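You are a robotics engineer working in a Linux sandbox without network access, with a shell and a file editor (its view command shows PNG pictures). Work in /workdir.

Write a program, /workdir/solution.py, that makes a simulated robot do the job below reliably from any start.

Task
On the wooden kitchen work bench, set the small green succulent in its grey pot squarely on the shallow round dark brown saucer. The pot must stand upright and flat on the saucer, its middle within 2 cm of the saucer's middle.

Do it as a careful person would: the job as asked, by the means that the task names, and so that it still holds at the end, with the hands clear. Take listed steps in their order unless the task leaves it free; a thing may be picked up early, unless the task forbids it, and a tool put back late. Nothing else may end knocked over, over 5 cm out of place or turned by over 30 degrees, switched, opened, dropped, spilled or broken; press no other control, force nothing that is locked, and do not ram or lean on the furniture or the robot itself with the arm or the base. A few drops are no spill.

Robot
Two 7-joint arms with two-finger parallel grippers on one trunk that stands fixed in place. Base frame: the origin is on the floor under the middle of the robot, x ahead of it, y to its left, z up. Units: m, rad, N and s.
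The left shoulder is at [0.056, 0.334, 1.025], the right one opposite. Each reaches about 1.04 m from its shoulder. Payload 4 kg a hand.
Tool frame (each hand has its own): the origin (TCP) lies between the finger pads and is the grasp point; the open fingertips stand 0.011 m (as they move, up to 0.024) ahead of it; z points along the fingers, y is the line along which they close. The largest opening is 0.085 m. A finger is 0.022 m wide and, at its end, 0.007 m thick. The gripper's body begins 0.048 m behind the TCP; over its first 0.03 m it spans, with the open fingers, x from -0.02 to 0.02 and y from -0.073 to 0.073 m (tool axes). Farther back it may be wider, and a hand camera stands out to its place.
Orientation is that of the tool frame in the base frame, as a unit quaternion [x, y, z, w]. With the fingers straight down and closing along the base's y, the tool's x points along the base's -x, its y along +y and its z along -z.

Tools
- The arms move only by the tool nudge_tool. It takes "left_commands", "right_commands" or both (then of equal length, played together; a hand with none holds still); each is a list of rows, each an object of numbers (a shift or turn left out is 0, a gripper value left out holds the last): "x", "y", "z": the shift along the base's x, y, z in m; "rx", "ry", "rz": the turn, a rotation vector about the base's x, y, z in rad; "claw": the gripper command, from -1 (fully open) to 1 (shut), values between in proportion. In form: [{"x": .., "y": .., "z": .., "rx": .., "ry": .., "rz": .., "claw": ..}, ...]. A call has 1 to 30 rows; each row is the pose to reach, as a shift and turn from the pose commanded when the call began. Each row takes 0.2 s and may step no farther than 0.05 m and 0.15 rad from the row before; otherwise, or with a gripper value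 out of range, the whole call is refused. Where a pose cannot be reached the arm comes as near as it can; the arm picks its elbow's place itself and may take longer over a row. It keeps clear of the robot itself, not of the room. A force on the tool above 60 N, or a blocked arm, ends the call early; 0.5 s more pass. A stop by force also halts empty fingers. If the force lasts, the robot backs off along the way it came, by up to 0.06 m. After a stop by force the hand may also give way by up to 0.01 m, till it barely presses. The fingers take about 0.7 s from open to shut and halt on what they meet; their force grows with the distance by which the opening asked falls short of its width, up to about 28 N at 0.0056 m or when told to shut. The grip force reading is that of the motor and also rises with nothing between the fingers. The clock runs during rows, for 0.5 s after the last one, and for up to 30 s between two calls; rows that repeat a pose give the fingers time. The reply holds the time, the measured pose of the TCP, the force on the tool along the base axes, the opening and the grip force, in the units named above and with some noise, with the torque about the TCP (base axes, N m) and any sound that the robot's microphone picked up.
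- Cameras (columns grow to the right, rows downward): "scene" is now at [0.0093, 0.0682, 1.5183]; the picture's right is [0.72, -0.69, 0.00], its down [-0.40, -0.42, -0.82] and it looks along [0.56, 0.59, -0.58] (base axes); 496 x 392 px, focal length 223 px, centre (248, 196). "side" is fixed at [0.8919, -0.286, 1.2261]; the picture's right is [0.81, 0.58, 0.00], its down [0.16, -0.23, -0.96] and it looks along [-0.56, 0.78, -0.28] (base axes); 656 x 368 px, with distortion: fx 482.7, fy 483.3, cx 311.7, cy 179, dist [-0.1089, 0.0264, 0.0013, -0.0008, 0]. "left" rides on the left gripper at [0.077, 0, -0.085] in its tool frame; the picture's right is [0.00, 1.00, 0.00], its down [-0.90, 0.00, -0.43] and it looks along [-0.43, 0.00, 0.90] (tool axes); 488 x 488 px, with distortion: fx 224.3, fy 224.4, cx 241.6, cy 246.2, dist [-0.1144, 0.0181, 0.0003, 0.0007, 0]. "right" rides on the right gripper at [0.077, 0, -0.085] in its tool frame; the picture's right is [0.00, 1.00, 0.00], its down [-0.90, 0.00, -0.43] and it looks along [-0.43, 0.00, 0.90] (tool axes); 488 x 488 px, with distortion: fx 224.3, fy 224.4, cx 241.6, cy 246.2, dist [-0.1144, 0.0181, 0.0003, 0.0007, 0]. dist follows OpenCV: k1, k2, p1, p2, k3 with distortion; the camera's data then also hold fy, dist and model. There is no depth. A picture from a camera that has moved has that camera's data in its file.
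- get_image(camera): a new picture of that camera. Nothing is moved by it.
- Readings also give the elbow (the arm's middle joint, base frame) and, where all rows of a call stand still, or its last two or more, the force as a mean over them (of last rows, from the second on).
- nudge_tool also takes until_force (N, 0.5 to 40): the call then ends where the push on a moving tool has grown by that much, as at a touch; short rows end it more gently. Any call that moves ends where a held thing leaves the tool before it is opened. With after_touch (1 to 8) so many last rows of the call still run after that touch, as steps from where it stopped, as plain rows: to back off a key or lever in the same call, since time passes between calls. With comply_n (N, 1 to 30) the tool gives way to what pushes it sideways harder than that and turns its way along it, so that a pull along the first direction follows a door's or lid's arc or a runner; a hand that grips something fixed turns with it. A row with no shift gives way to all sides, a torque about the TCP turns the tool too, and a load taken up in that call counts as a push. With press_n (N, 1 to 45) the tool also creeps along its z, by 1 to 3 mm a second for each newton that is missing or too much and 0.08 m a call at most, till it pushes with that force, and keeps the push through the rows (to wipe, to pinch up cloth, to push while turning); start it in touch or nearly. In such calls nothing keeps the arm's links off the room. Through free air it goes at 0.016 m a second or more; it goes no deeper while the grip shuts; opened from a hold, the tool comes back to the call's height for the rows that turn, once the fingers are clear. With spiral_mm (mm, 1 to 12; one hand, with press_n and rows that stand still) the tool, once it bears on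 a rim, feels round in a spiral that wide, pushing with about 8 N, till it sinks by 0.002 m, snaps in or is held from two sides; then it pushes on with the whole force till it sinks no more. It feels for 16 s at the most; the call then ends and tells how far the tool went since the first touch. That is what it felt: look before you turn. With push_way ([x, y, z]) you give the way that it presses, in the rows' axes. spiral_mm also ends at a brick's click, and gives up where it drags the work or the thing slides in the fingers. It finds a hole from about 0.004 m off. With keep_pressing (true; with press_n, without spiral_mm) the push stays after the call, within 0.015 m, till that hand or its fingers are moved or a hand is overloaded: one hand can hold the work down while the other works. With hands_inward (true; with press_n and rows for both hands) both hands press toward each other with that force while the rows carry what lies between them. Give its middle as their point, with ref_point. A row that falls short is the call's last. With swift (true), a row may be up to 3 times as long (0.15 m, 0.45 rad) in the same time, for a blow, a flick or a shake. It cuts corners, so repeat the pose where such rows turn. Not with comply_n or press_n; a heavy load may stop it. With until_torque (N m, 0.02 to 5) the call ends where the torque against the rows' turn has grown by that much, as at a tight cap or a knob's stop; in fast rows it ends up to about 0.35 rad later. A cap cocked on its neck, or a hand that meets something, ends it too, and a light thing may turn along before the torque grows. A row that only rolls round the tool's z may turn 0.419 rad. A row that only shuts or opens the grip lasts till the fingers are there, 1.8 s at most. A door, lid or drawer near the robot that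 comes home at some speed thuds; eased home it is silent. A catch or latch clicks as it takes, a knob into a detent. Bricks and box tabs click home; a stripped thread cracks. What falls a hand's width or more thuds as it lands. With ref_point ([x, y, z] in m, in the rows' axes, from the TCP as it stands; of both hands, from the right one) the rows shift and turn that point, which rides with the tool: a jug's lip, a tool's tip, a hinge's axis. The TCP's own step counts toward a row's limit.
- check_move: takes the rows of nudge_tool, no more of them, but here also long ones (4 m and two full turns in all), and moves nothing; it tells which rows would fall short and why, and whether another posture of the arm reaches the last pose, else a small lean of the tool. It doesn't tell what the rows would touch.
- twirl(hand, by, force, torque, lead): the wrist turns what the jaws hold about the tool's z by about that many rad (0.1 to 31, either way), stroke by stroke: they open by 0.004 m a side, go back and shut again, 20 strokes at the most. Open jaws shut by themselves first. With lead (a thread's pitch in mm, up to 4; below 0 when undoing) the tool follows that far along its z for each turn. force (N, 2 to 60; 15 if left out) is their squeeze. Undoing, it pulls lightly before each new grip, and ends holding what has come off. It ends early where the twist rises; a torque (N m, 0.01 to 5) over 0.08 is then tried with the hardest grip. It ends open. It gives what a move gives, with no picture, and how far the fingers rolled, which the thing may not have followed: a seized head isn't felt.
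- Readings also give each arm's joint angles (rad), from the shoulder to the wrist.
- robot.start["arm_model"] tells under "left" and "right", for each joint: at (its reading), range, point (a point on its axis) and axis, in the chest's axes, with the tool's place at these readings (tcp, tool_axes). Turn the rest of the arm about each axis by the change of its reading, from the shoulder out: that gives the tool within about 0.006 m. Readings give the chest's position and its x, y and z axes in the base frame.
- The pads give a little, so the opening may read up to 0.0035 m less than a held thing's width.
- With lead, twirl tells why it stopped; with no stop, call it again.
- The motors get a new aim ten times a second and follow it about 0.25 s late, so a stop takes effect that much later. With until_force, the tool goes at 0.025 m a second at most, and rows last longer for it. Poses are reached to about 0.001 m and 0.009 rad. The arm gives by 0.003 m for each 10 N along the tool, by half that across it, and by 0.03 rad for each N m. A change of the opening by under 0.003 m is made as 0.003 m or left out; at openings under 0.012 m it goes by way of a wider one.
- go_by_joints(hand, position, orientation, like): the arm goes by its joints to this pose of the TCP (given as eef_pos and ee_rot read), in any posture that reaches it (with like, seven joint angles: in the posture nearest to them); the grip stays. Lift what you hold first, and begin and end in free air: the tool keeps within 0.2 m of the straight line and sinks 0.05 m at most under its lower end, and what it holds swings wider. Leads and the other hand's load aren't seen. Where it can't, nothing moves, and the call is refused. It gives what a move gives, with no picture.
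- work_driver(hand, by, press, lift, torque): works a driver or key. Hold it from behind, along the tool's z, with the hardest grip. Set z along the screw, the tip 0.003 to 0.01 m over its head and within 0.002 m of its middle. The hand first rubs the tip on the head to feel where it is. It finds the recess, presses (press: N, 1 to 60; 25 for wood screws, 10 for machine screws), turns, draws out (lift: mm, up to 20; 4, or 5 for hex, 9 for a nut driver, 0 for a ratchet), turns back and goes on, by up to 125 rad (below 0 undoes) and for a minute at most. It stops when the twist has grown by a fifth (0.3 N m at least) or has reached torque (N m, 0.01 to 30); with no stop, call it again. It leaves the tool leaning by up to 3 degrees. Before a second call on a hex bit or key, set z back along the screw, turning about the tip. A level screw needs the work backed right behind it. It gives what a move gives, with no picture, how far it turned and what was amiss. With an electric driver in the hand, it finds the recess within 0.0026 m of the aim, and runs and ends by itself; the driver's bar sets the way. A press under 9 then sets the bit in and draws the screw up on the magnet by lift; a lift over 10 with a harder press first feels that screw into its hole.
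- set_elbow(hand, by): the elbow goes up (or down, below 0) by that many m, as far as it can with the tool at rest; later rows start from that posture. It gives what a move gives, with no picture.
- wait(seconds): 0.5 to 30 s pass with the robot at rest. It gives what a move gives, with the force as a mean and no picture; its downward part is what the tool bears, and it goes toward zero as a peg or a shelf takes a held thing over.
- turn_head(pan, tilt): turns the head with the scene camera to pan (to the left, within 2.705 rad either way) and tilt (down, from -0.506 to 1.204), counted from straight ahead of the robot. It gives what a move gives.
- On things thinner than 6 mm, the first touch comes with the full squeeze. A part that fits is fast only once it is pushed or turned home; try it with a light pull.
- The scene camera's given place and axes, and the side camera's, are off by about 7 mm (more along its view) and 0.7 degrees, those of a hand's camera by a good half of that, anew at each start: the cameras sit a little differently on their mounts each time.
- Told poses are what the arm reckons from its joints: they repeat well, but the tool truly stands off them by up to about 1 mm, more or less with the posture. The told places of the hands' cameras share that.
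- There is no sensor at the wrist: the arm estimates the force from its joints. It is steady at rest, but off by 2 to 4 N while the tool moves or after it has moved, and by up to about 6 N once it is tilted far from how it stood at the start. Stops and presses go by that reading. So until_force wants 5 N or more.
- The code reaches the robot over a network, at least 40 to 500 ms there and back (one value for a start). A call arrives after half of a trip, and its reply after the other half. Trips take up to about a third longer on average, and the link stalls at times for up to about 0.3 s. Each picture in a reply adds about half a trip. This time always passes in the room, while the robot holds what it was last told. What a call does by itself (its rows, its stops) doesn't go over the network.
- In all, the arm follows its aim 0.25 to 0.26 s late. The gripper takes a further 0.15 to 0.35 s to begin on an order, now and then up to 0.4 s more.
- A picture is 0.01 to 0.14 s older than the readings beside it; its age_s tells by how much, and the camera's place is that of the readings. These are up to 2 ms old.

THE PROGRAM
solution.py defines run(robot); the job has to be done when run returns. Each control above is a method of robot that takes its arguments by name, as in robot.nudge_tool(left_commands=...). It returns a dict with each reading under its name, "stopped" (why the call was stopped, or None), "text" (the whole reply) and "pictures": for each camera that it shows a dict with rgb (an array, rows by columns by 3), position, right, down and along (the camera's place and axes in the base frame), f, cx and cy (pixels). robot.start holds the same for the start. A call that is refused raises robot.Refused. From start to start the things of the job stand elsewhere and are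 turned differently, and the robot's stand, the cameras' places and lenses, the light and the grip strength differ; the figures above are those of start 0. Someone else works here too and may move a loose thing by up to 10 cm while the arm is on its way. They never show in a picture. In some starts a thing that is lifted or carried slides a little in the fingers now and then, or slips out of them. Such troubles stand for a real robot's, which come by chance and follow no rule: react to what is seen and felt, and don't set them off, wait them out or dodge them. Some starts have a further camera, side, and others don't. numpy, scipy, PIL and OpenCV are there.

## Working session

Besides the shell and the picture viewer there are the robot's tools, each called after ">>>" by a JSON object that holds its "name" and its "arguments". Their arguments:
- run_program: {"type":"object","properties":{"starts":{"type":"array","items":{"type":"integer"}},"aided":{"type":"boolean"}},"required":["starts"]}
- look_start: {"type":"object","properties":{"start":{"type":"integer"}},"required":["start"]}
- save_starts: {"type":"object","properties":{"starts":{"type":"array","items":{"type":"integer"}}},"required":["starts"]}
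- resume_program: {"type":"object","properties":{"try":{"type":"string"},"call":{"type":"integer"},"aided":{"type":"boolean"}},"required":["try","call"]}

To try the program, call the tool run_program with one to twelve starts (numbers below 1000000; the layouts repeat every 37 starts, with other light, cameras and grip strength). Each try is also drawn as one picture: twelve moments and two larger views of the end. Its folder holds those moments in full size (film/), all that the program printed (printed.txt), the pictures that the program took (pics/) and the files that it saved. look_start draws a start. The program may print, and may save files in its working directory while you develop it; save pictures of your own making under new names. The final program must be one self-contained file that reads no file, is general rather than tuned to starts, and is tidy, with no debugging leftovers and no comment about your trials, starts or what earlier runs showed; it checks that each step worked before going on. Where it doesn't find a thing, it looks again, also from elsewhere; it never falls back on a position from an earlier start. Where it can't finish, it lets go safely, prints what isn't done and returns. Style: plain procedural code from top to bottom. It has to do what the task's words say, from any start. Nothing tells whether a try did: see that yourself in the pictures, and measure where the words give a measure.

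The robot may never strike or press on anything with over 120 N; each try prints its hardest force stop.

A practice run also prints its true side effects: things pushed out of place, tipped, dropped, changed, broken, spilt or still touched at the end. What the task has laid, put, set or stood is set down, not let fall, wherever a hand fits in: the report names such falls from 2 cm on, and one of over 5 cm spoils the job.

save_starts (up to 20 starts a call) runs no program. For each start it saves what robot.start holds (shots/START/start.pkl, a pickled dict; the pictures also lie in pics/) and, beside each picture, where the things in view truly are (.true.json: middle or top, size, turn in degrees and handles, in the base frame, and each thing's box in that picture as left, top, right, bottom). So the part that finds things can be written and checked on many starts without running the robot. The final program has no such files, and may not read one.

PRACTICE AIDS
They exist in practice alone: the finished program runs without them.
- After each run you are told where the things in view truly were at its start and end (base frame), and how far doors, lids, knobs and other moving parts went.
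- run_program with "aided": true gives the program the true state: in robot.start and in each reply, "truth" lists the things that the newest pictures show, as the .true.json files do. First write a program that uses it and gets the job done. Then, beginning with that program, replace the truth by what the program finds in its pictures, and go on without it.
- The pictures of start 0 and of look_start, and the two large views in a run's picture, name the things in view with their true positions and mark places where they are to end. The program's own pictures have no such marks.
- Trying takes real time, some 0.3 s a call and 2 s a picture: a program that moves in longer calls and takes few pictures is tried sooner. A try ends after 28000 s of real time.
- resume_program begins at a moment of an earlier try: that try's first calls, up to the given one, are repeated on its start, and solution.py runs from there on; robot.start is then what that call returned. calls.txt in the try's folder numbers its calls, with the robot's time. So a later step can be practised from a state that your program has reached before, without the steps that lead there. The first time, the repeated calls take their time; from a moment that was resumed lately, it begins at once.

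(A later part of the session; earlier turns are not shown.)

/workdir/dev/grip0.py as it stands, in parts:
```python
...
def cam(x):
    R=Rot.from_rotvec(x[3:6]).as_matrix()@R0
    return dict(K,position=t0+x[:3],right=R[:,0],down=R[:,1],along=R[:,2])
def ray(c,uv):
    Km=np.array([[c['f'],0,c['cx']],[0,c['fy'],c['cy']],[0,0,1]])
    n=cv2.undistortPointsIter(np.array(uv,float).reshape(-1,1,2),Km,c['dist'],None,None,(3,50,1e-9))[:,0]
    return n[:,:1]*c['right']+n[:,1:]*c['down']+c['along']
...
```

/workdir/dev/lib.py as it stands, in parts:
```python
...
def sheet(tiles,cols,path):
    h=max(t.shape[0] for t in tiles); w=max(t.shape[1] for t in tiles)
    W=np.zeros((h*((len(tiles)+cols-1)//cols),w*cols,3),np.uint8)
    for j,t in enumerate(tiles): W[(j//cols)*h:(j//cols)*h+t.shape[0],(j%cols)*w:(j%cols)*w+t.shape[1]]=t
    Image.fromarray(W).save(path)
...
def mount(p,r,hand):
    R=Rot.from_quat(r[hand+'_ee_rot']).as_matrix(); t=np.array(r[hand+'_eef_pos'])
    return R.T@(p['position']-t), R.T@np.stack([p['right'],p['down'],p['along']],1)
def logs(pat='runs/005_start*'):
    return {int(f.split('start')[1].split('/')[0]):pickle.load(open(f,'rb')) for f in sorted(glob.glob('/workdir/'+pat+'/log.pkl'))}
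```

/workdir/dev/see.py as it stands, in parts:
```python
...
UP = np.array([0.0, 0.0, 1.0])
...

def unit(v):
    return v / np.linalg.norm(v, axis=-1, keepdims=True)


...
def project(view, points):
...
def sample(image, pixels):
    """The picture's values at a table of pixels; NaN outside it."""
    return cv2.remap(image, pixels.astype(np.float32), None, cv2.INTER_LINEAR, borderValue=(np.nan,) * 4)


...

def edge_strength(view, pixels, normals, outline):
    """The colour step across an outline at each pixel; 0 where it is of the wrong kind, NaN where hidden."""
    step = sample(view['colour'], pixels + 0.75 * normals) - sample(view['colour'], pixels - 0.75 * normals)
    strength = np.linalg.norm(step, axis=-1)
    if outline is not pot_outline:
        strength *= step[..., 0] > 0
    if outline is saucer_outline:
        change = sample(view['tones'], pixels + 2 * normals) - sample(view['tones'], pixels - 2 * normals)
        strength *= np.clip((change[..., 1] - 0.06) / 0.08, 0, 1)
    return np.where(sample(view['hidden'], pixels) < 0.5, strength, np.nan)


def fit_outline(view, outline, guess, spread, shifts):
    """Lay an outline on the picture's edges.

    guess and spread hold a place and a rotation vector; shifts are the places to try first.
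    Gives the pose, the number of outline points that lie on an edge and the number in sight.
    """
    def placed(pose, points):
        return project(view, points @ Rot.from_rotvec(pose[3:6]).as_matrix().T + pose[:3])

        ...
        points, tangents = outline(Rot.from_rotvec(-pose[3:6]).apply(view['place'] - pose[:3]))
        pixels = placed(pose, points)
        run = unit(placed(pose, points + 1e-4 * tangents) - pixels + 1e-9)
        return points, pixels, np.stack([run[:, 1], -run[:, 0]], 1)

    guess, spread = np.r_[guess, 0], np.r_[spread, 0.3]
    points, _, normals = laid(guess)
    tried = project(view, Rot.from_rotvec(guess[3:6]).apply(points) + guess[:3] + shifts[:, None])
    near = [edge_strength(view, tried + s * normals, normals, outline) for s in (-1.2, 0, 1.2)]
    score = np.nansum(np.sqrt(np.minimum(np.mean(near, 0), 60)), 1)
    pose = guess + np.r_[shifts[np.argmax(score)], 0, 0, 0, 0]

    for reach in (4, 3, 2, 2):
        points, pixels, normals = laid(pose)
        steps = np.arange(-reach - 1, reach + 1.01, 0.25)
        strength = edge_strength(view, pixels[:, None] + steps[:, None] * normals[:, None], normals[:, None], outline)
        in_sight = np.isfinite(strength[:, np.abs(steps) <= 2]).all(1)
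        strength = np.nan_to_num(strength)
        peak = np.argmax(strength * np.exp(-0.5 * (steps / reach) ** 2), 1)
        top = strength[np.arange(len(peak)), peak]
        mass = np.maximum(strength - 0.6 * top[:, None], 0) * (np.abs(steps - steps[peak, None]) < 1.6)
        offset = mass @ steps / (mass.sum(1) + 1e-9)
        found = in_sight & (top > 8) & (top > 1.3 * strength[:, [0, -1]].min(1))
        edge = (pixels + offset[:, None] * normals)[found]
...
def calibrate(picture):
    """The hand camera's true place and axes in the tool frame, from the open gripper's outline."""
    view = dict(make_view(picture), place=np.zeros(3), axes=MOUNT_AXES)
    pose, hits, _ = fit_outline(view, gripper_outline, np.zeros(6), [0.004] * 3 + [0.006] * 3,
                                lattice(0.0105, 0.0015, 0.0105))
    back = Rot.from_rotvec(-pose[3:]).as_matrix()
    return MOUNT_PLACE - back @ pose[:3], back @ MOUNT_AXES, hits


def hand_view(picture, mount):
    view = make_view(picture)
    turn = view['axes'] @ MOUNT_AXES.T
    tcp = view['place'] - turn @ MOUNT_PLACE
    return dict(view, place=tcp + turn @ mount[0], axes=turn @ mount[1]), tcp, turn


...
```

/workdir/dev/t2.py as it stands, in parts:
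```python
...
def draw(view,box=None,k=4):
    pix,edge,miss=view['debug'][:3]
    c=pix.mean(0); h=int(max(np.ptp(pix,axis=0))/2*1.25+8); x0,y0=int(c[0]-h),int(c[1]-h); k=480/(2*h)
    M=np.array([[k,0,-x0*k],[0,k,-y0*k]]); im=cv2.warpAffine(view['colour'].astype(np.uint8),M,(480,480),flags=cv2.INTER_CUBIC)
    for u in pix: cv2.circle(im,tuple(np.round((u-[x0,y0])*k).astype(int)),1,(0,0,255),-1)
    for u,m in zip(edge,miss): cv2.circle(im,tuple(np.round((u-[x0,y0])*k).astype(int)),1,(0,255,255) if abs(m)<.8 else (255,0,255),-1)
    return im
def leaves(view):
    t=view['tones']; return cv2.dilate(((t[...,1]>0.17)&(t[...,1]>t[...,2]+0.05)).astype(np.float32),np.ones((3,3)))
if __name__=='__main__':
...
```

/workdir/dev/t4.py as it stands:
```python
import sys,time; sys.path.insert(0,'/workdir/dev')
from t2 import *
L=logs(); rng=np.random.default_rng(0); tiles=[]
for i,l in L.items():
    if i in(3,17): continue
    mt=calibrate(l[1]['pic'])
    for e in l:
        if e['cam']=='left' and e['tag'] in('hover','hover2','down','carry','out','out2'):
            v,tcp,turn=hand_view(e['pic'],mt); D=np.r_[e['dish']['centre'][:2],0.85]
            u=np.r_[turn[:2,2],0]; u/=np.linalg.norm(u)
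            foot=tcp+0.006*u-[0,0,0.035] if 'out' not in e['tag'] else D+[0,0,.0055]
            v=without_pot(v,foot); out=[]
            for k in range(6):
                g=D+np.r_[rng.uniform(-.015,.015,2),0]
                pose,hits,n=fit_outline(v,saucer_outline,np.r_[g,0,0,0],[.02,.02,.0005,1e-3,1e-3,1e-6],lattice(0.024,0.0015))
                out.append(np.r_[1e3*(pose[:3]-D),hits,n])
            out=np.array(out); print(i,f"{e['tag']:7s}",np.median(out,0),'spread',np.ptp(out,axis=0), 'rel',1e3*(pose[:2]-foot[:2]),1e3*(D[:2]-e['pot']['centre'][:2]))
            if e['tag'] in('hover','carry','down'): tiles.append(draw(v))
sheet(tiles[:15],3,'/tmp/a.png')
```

View /tmp/a.png

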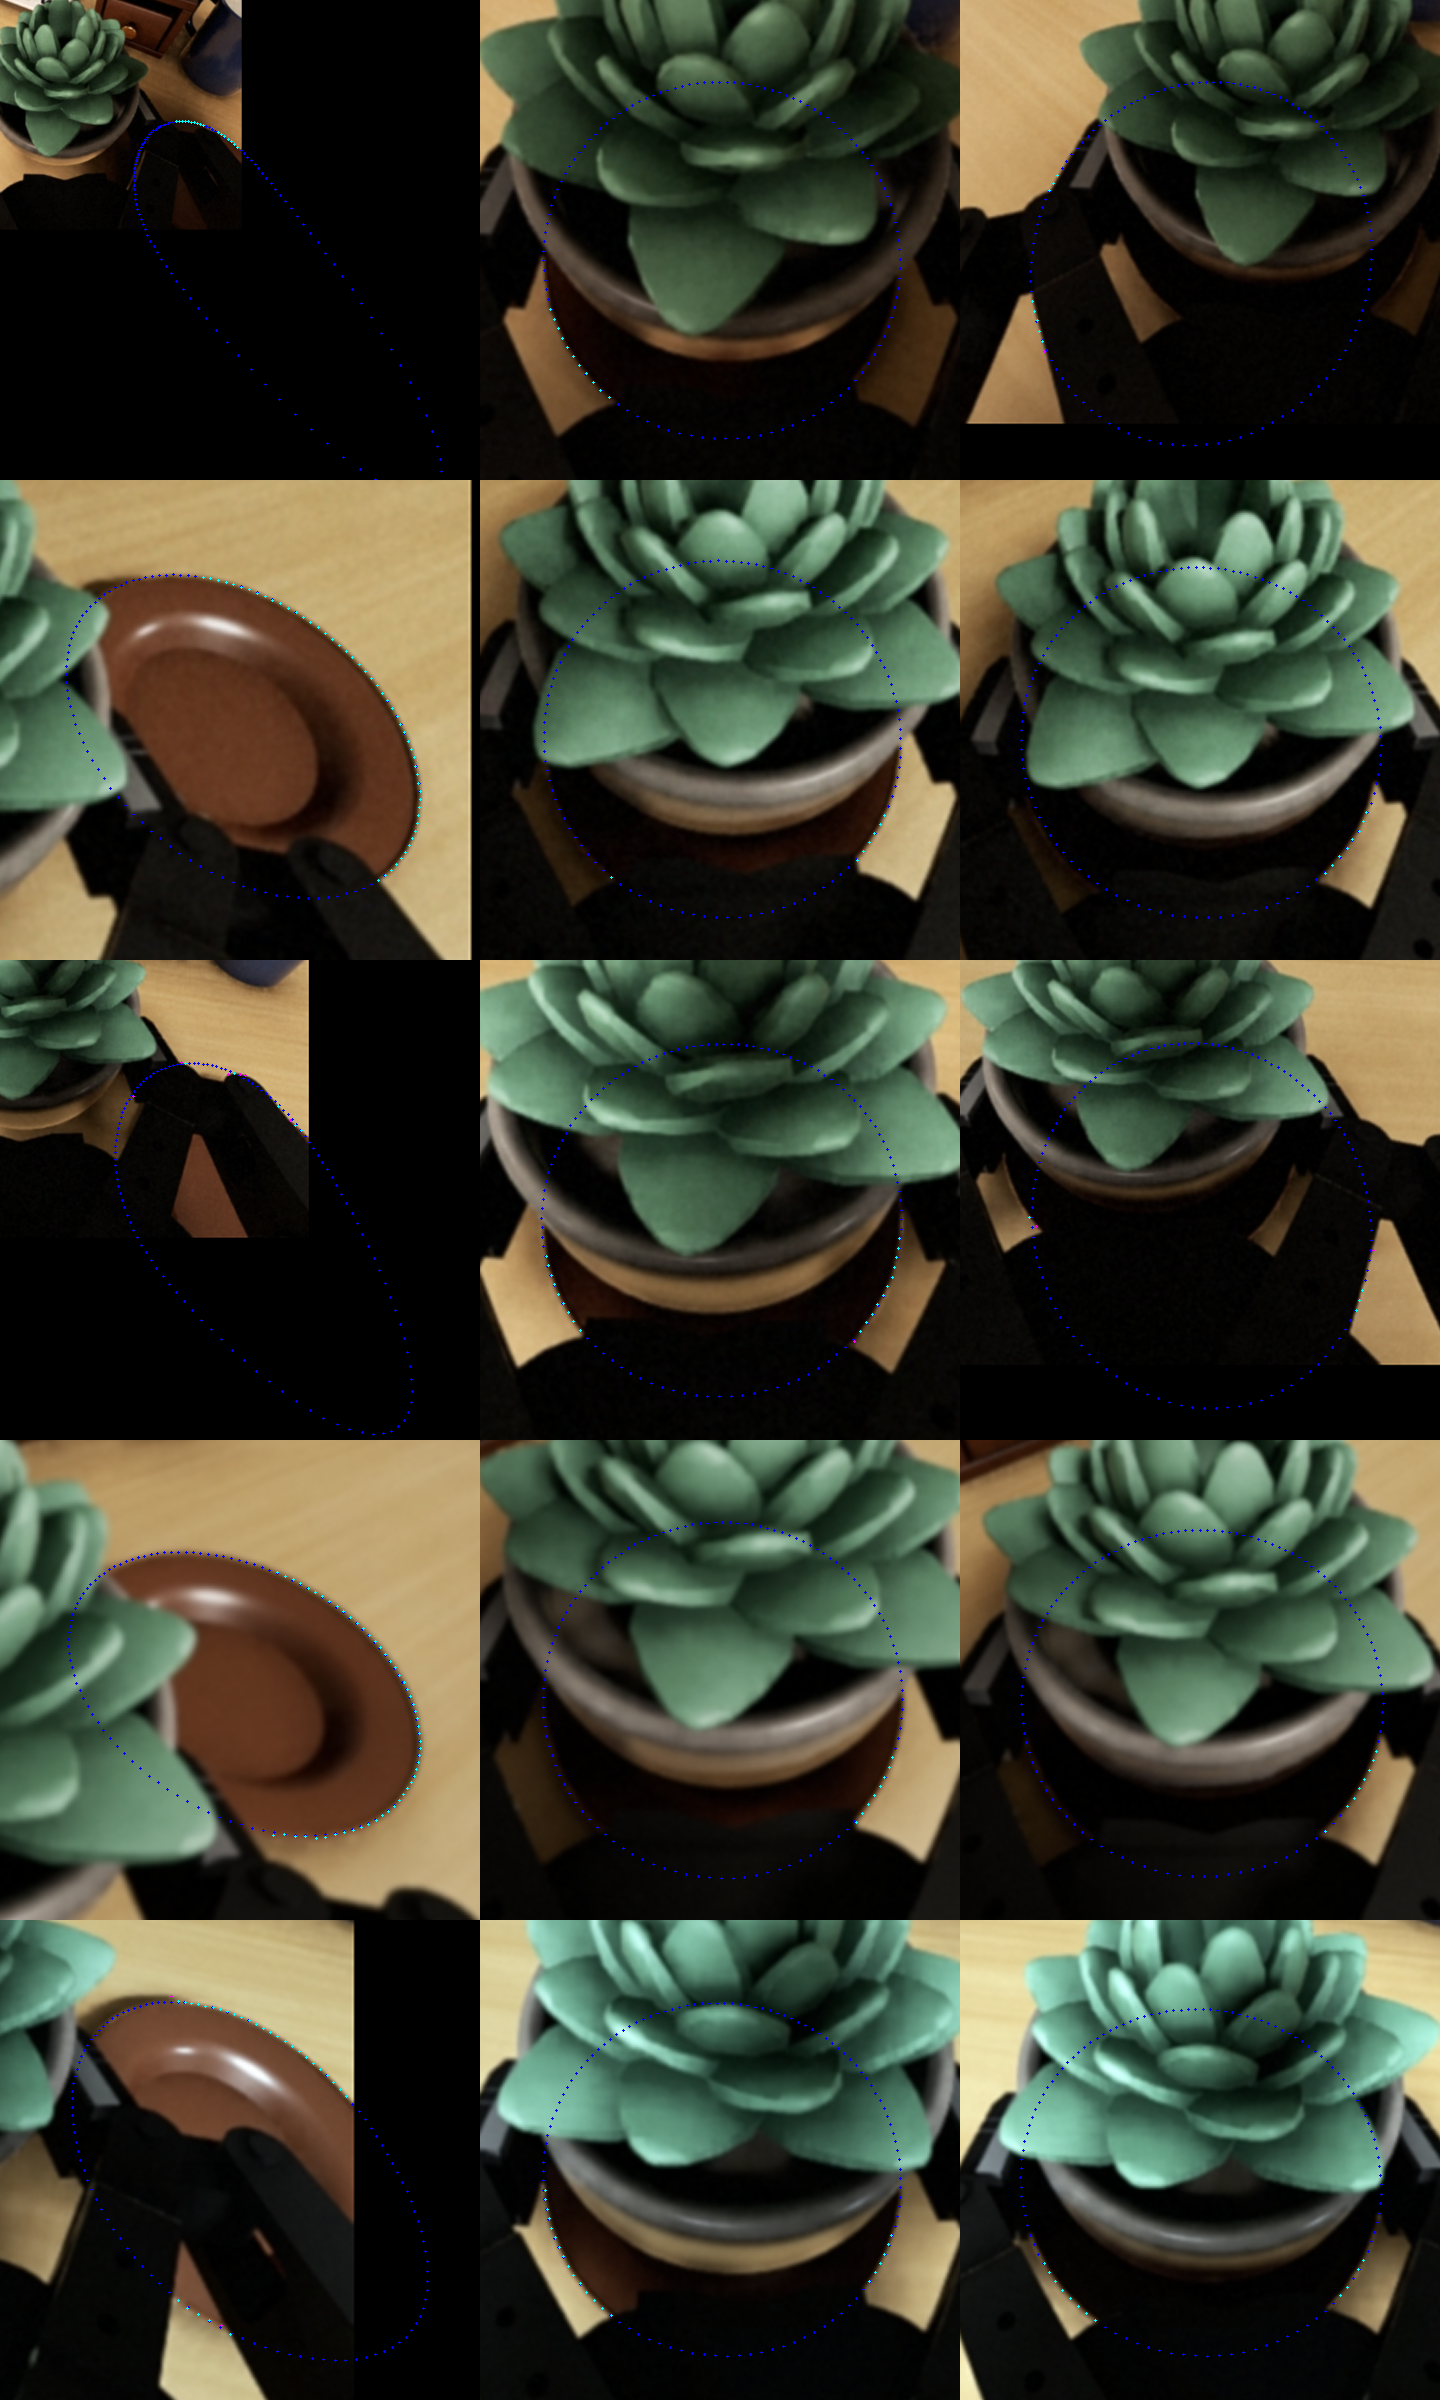

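```bash
cd /workdir && cat > /tmp/poly.py <<'E'
import sys; sys.path.insert(0,'/workdir/dev')
from grip0 import *
X=pickle.load(open('/workdir/dev/X1.pkl','rb')); c=cam(X['13lout2'])
V=[((200,393),.0098),((174,392),.0098),((172,401),.008),((139,418),.008),((120,370),.017),((132,367),-.011),((158,311),-.011),((152,279),.011),((136,278),.011),((92,329),.007),((40,338),.012),((0,368),.012),((0,487),.012)]
P=[]
for uv,x in V:
    d=ray(c,[uv])[0]; P.append(c['position']+d*(x-c['position'][0])/d[0])
print((np.array(P)*1e3).round().astype(int).tolist())
E
python3 /tmp/poly.py
```

```text
[[10, -8, -48], [10, -16, -48], [8, -16, -49], [8, -24, -54], [17, -30, -46], [-11, -42, -26], [-11, -42, 10], [11, -41, 8], [11, -50, 9], [7, -56, -23], [12, -69, -33], [12, -73, -46], [12, -46, -71]]
```

```bash
cd /workdir && python3 - <<'E'
s=open('dev/see.py').read()
s=s.replace('''

def unit(v):''','''GRIPPER_HALF = 1e-3 * np.array([
    [10, -16, -48], [8, -17, -49], [8, -24, -54], [17, -29, -46], [-11, -41, -26], [-11, -41, 11], [11, -41, 10],
    [11, -50, 10], [7, -56, -21], [12, -69, -32], [12, -74, -46], [12, -74, -80], [12, -30, -85]])


def unit(v):''',1)
a=s.index("def edge_strength"); b=s.index("def fit_outline")
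s=s[:a]+'''def edge_strength(view, pixels, normals, inside):
    """The colour step across an outline at each pixel; NaN where it is hidden.

    With inside 'dark' only a step up to the outside counts, with 'red' only one that also leaves red.
    """
    step = sample(view['colour'], pixels + 0.75 * normals) - sample(view['colour'], pixels - 0.75 * normals)
    strength = np.linalg.norm(step, axis=-1)
    if inside != 'any':
        strength *= step[..., 0] > 0
    if inside == 'red':
        change = sample(view['tones'], pixels + 2 * normals) - sample(view['tones'], pixels - 2 * normals)
        strength *= np.clip((change[..., 1] - 0.06) / 0.08, 0, 1)
    return np.where(sample(view['hidden'], pixels) < 0.5, strength, np.nan)


'''+s[b:]
s=s.replace("def fit_outline(view, outline, guess","def fit_outline(view, outline, inside, guess").replace("normals, outline) for","normals, inside) for").replace("normals[:, None], outline)","normals[:, None], inside)").replace("gripper_outline, np.zeros(6)","gripper_outline, 'dark', np.zeros(6)")
s=s.replace('''    return dict(view, place=tcp + turn @ mount[0], axes=turn @ mount[1]), tcp, turn
''','''    view.update(place=tcp + turn @ mount[0], axes=turn @ mount[1])
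    border = np.r_[GRIPPER_HALF[::-1], GRIPPER_HALF * [1, -1, 1]]
    border = np.linspace(border, np.roll(border, -1, 0), 6, axis=1).reshape(-1, 3)
    cv2.fillPoly(view['hidden'], [np.round(project(view, tcp + border @ turn.T)).astype(np.int32)], 1.0)
    view['hidden'] = cv2.dilate(view['hidden'], np.ones((5, 5)))
    return view, tcp, turn
''')
open('dev/see.py','w').write(s)
s=open('dev/t2.py').read()
s=s.replace("im=cv2.warpAffine(view['colour'].astype(np.uint8)","im=cv2.warpAffine(np.clip(view['colour']+view['hidden'][...,None]*[0,0,40],0,255).astype(np.uint8)")
s=s.replace("return cv2.dilate(((t[...,1]>0.17)&(t[...,1]>t[...,2]+0.05)).astype(np.float32),np.ones((3,3)))","return np.maximum(view['hidden'],cv2.dilate(((t[...,1]>0.17)&(t[...,1]>t[...,2]+0.05)).astype(np.float32),np.ones((3,3))))")
open('dev/t2.py','w').write(s)
s=open('dev/t4.py').read()
s=s.replace("saucer_outline,","saucer_outline,'dark' if e['tag'] in('hover','hover2','down') else 'red',")
open('dev/t4.py','w').write(s)
E
python3 dev/t4.py | grep -v out; cp /tmp/a.png /tmp/b.png
cat > dev/t5.py <<'E'
import sys,time; sys.path.insert(0,'/workdir/dev')
from t2 import *
L=logs(); tiles=[]
for i,l in L.items():
    mt=calibrate(l[1]['pic'])
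    for e in l:
        if e['cam']=='left' and e['tag'] in('in','shut','lift','hover','hover2','down','carry'):
            v,tcp,turn=hand_view(e['pic'],mt); v['hidden']=leaves(v)
            u=np.r_[turn[:2,2],0]; u/=np.linalg.norm(u); w=np.cross(UP,u); B=np.stack([u,w,UP])
            foot=tcp+0.006*u-[0,0,0.035]
            sh=(np.mgrid[-6:15:1.5,0:1,-30:4:1.5].reshape(3,-1).T*1e-3)@B
            pose,hits,n=fit_outline(v,pot_outline,'any',np.r_[foot,0,0,0],[.01,.01,.02,.05,.05,1e-6],sh)
            c=np.array(e['pot']['centre']); 
            mid=pose[:3]+Rot.from_rotvec(pose[3:]).apply([0,0,.0525])
            print(i,f"{e['tag']:7s}",'foot',1e3*B@(pose[:3]-tcp),'tilt',np.degrees(B@pose[3:])[:2],hits,n,'mid',1e3*B@(mid-tcp),'true',1e3*B@(c-tcp),e['pot']['tilt'],e['r']['left_finger_gap'])
            if e['tag'] in('shut','hover','lift'): tiles.append(draw(v))
sheet(tiles[:20],5,'/tmp/a.png')
E
python3 dev/t5.py
```

```text
0 carry   [-0.01  1.54 -0.    6.   10.  ] spread [0.67 1.57 0.02 2.   4.  ] rel [   3.79 -124.19] [   4. -124.]
0 hover   [ 0.27  1.54 -0.12 13.   13.  ] spread [0. 0. 0. 0. 0.] rel [0.93 1.46] [0. 0.]
0 hover2  [ 0.09  0.32  0.03 11.   12.  ] spread [0.51 2.54 0.26 1.   2.  ] rel [ 0.29 -1.6 ] [0. 0.]
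0 down    [ 0.71  1.31 -0.15 15.   15.  ] spread [0.44 2.51 0.4  6.   2.  ] rel [1.15 0.99] [0. 0.]
1 carry   [ 1.13 -0.98 -0.09 49.   49.  ] spread [0.   0.01 0.01 0.   0.  ] rel [ -13.32 -125.65] [ -15. -125.]
1 hover   [ 1.3  -1.08 -0.02 15.   15.  ] spread [0.01 0.   0.   0.   0.  ] rel [ 1.07 -1.23] [-1.  0.]
1 hover2  [ 0.92 -1.05 -0.13 16.   16.  ] spread [0.01 0.01 0.02 1.   1.  ] rel [ 1.65 -0.98] [0. 0.]
1 down    [ 1.22 -1.41 -0.1  16.   16.  ] spread [0.01 0.   0.   0.   0.  ] rel [ 1.47 -1.47] [0. 0.]
13 carry   [-9.71  7.88  0.    0.    0.  ] spread [12.16 16.35  0.    0.    0.  ] rel [-120.52  -45.69] [-114.  -51.]
13 hover   [ 0.71  0.28 -0.29 18.   18.  ] spread [0.01 0.01 0.   0.   0.  ] rel [ 0.89 -1.39] [ 0. -1.]
13 hover2  [ 0.69  0.08 -0.16 18.   18.  ] spread [0. 0. 0. 0. 0.] rel [ 0.48 -0.56] [0. 0.]
13 down    [ 0.79  0.02 -0.32 16.   16.  ] spread [0. 0. 0. 0. 0.] rel [ 0.73 -0.58] [0. 0.]
18 carry   [ 1.41 -1.2   0.2  53.   53.  ] spread [0.   0.01 0.01 0.   0.  ] rel [   2.4  -125.81] [   0. -125.]
18 hover   [ 1.36 -2.07 -0.13 15.   15.  ] spread [0.01 0.   0.   0.   0.  ] rel [ 1.75 -0.15] [0. 2.]
18 hover2  [ 0.62  1.74  0.13  8.   17.  ] spread [0.84 3.43 0.22 7.   1.  ] rel [1.47 1.13] [ 0. -1.]
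18 down    [ 0.76 -1.76 -0.22 17.   18.  ] spread [0. 0. 0. 0. 0.] rel [ 1.9 -1.6] [0. 0.]
9 carry   [ 2.01 -0.71  0.02 25.   26.  ] spread [0.02 0.03 0.02 0.   0.  ] rel [ -73.25 -101.1 ] [ -75. -101.]
9 hover   [ 1.97 -1.09 -0.27 17.   17.  ] spread [0.01 0.01 0.   0.   0.  ] rel [ 1.8 -0.9] [0. 0.]
9 hover2  [ 1.96 -1.12 -0.22 17.   17.  ] spread [0.01 0.01 0.   0.   0.  ] rel [ 1.68 -1.01] [0. 0.]
9 down    [ 1.95 -0.44 -0.26 16.   16.  ] spread [0.01 0.   0.01 0.   0.  ] rel [ 1.44 -0.71] [0. 0.]
0 in      foot [ 12.    -1.14 -46.28] tilt [-0.99 -6.46] 34 43 mid [ 6.09 -0.23  5.88] true [ 6.57 -1.48 17.76] 0 0.0851
0 shut    foot [ 12.22   0.8  -46.54] tilt [ 0.69 -6.76] 31 43 mid [6.04 0.17 5.6 ] true [ 6.51 -0.75 16.85] 0 0.0816
0 lift    foot [  5.39  -0.01 -36.3 ] tilt [0.17 0.97] 40 48 mid [ 6.28 -0.16 16.19] true [ 6.51 -0.99 17.64] 0 0.0816
0 carry   foot [  5.62  -0.66 -35.93] tilt [-0.66  0.62] 46 49 mid [ 6.19 -0.05 16.56] true [ 5.53 -0.92 17.1 ] 0 0.0816
0 hover   foot [  5.86  -0.48 -34.96] tilt [-0.83  0.09] 46 49 mid [ 5.95  0.27 17.54] true [ 6.51 -0.42 17.37] 1 0.0816
0 hover2  foot [  5.38   0.08 -34.49] tilt [-0.12  0.78] 45 48 mid [ 6.1   0.19 18.01] true [ 6.03 -0.78 16.63] 0 0.0816
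0 down    foot [  8.17  -0.32 -29.52] tilt [-0.55 -2.08] 32 43 mid [ 6.27  0.18 22.94] true [ 6.2  -0.51 17.42] 0 0.0816
1 in      foot [  6.11   0.49 -32.48] tilt [0.05 0.22] 44 45 mid [ 6.32  0.45 20.02] true [ 6.26  0.98 16.2 ] 0 0.0851
1 shut    foot [  6.2   -0.18 -33.01] tilt [0.   0.39] 37 42 mid [ 6.55 -0.18 19.49] true [ 6.25  0.14 15.88] 0 0.0816
1 lift    foot [ 11.6   -1.3  -52.29] tilt [-1.66 -4.1 ] 30 48 mid [7.85 0.22 0.05] true [ 6.48  0.17 16.53] 0 0.0816
1 carry   foot [ 11.49  -1.18 -70.48] tilt [-0.36 -0.37] 23 51 mid [ 11.15  -0.85 -17.98] true [ 6.42  0.48 16.25] 1 0.0816
1 hover   foot [  6.46   0.19 -34.6 ] tilt [0.77 0.41] 43 44 mid [ 6.83 -0.52 17.9 ] true [ 6.71  0.33 16.14] 0 0.0816
1 hover2  foot [  6.58   0.03 -34.61] tilt [0.64 0.22] 42 44 mid [ 6.78 -0.56 17.88] true [ 6.54  0.49 16.31] 0 0.0816
1 down    foot [ 12.45   3.27 -52.43] tilt [ 4.34 -1.58] 33 46 mid [11.  -0.7 -0.1] true [ 6.24  0.1  16.08] 0 0.0816
13 in      foot [ 11.02   1.26 -70.26] tilt [ 1.35 -1.22] 22 58 mid [  9.9    0.02 -17.78] true [ 6.88 -0.89 16.72] 0 0.0852
13 shut    foot [  5.16   0.56 -31.79] tilt [0.48 0.03] 44 48 mid [ 5.19  0.12 20.71] true [ 7.08 -0.99 16.82] 0 0.0833
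13 lift    foot [  5.66  -0.39 -33.44] tilt [-0.34 -0.16] 41 50 mid [ 5.51 -0.07 19.06] true [ 6.11 -1.05 17.28] 0 0.0833
13 carry   foot [ 10.88   0.33 -52.96] tilt [ 0.37 -3.99] 34 58 mid [ 7.23 -0.01 -0.59] true [ 6.62 -0.52 17.23] 0 0.0833
13 hover   foot [  5.27   0.17 -31.48] tilt [-0.16 -0.07] 46 49 mid [ 5.21  0.31 21.02] true [ 6.57 -0.41 17.4 ] 0 0.0833
13 hover2  foot [  5.2    0.16 -29.81] tilt [-0.07 -0.26] 43 49 mid [ 4.96  0.23 22.69] true [ 6.24 -0.64 17.18] 0 0.0833
13 down    foot [ 15.25   2.07 -50.25] tilt [ 0.85 -4.73] 30 52 mid [10.92  1.3   2.06] true [ 6.32 -0.5  17.21] 0 0.0833
17 in      foot [  5.56   0.28 -32.15] tilt [-0.68 -0.25] 42 50 mid [ 5.33  0.91 20.34] true [ 5.76 -1.51 16.65] 0 0.0853
17 shut    foot [  5.84  -0.3  -30.63] tilt [-0.28 -0.45] 44 48 mid [ 5.43 -0.05 21.87] true [ 6.07 -2.52 17.29] 0 0.0813
17 lift    foot [  5.93  -0.68 -32.14] tilt [-0.25 -0.17] 38 49 mid [ 5.77 -0.46 20.36] true [ 6.07 -2.18 16.03] 0 0.0813
17 carry   foot [ 19.52  -0.25 -62.03] tilt [ 0.19 -0.43] 52 62 mid [19.13 -0.42 -9.53] true [ 18.78  -1.22 -12.79] 0 0.0791
17 hover   foot [ 19.63  -0.04 -61.79] tilt [ 0.5  -0.51] 53 63 mid [19.16 -0.49 -9.29] true [ 18.52  -1.19 -12.48] 0 0.0788
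17 hover   foot [ 19.88  -1.   -62.21] tilt [-0.79 -0.67] 48 61 mid [19.27 -0.27 -9.72] true [ 18.71  -1.01 -12.67] 0 0.0788
17 hover   foot [ 20.69  -1.59 -60.92] tilt [-1.22 -1.47] 46 63 mid [19.34 -0.48 -8.45] true [ 18.99  -1.37 -12.4 ] 0 0.0788
17 hover2  foot [ 19.17  -3.19 -60.62] tilt [-2.66 -1.19] 28 70 mid [18.08 -0.76 -8.19] true [ 23.87  -1.44 -11.11] 8 0.078
17 down    foot [ 18.47  -4.96 -60.3 ] tilt [-4.2 -0.7] 32 70 mid [17.83 -1.12 -7.94] true [ 23.89  -1.23 -11.33] 8 0.078
18 in      foot [  6.39   1.32 -32.39] tilt [0.62 0.17] 45 49 mid [ 6.55  0.75 20.1 ] true [ 6.01  0.93 17.71] 0 0.0852
18 shut    foot [  6.77   1.09 -32.24] tilt [0.76 0.15] 43 49 mid [ 6.91  0.39 20.26] true [ 6.28  0.75 17.54] 0 0.0828
18 lift    foot [ 10.04   1.32 -61.02] tilt [1.06 2.13] 25 64 mid [11.99  0.35 -8.56] true [ 6.75  0.59 17.71] 0 0.0828
18 carry   foot [ 10.36   1.22 -57.25] tilt [1.35 1.81] 31 60 mid [12.02 -0.02 -4.79] true [ 6.7   0.79 18.06] 1 0.0828
18 hover   foot [  6.48   0.76 -31.87] tilt [0.57 0.49] 46 48 mid [ 6.93  0.23 20.62] true [ 6.36  0.16 18.35] 0 0.0828
18 hover2  foot [  6.6    0.71 -32.04] tilt [0.39 0.27] 44 48 mid [ 6.85  0.35 20.46] true [ 6.44  0.82 17.42] 0 0.0828
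18 down    foot [ 15.4    1.17 -61.15] tilt [ 1.08 -1.27] 30 61 mid [14.23  0.18 -8.67] true [ 6.83  0.8  17.92] 0 0.0828
3 in      foot [  5.84  -0.64 -34.18] tilt [-0.23  0.32] 38 42 mid [ 6.13 -0.43 18.32] true [ 6.17  0.01 17.21] 0 0.0853
3 shut    foot [  5.96  -0.59 -32.08] tilt [-0.44  0.19] 39 43 mid [ 6.13 -0.19 20.42] true [ 5.98  0.61 17.58] 0 0.0813
3 lift    foot [ 13.3   -3.63 -45.6 ] tilt [-3.56 -5.29] 28 40 mid [ 8.46 -0.38  6.58] true [ 6.95  0.63 -4.5 ] 0 0.0813
3 carry   foot [ 13.88  -2.57 -45.93] tilt [-2.5  -6.02] 26 41 mid [ 8.38 -0.28  6.23] true [ 7.41  1.02 -4.49] 0 0.0813
3 hover   foot [ 10.31  -0.67 -38.86] tilt [-0.29 -2.36] 27 40 mid [ 8.15 -0.4  13.6 ] true [ 7.4   0.79 -3.56] 0 0.0813
3 hover   foot [ 11.77   0.96 -70.93] tilt [ 0.8 -3.7] 32 48 mid [  8.39   0.23 -18.54] true [ 7.25 -0.14 -5.87] 3 0.0808
3 hover   foot [  8.44   1.51 -66.12] tilt [ 2.17 -1.46] 41 54 mid [  7.11  -0.48 -13.67] true [ 7.89  0.81 -6.23] 3 0.0808
3 hover2  foot [  8.62   2.49 -65.25] tilt [ 3.1  -1.68] 36 53 mid [  7.08  -0.35 -12.85] true [ 8.29  0.76 -6.43] 3 0.0808
3 down    foot [  8.87   2.45 -64.78] tilt [ 3.1  -1.94] 38 54 mid [  7.1   -0.39 -12.38] true [ 7.31  0.24 -6.24] 3 0.0808
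9 in      foot [  5.79   0.98 -33.4 ] tilt [0.41 0.12] 49 51 mid [ 5.9  0.6 19.1] true [ 5.86  0.91 17.09] 0 0.0852
9 shut    foot [  6.04   0.29 -33.08] tilt [0.29 0.07] 52 53 mid [ 6.1   0.03 19.42] true [ 5.93  0.61 17.02] 0 0.082
9 lift    foot [  9.87  -2.03 -63.52] tilt [-1.15  0.97] 26 60 mid [ 10.76  -0.98 -11.03] true [ 6.03  0.6  17.3 ] 0 0.082
9 carry   foot [ 14.03   0.95 -75.64] tilt [ 1.55 -3.11] 32 61 mid [ 11.19  -0.47 -23.24] true [ 5.49  0.4  17.96] 0 0.082
9 hover   foot [  6.06   0.38 -33.08] tilt [0.35 0.03] 48 51 mid [ 6.09  0.05 19.42] true [ 5.76  0.06 17.53] 0 0.082
9 hover2  foot [  6.15   0.42 -32.77] tilt [ 0.46 -0.18] 46 51 mid [ 5.99  0.01 19.73] true [ 5.71 -0.08 17.42] 0 0.082
9 down    foot [ 14.7   -0.99 -50.82] tilt [-0.88 -3.99] 34 53 mid [11.04 -0.18  1.55] true [ 5.75 -0.52 17.83] 0 0.082
```

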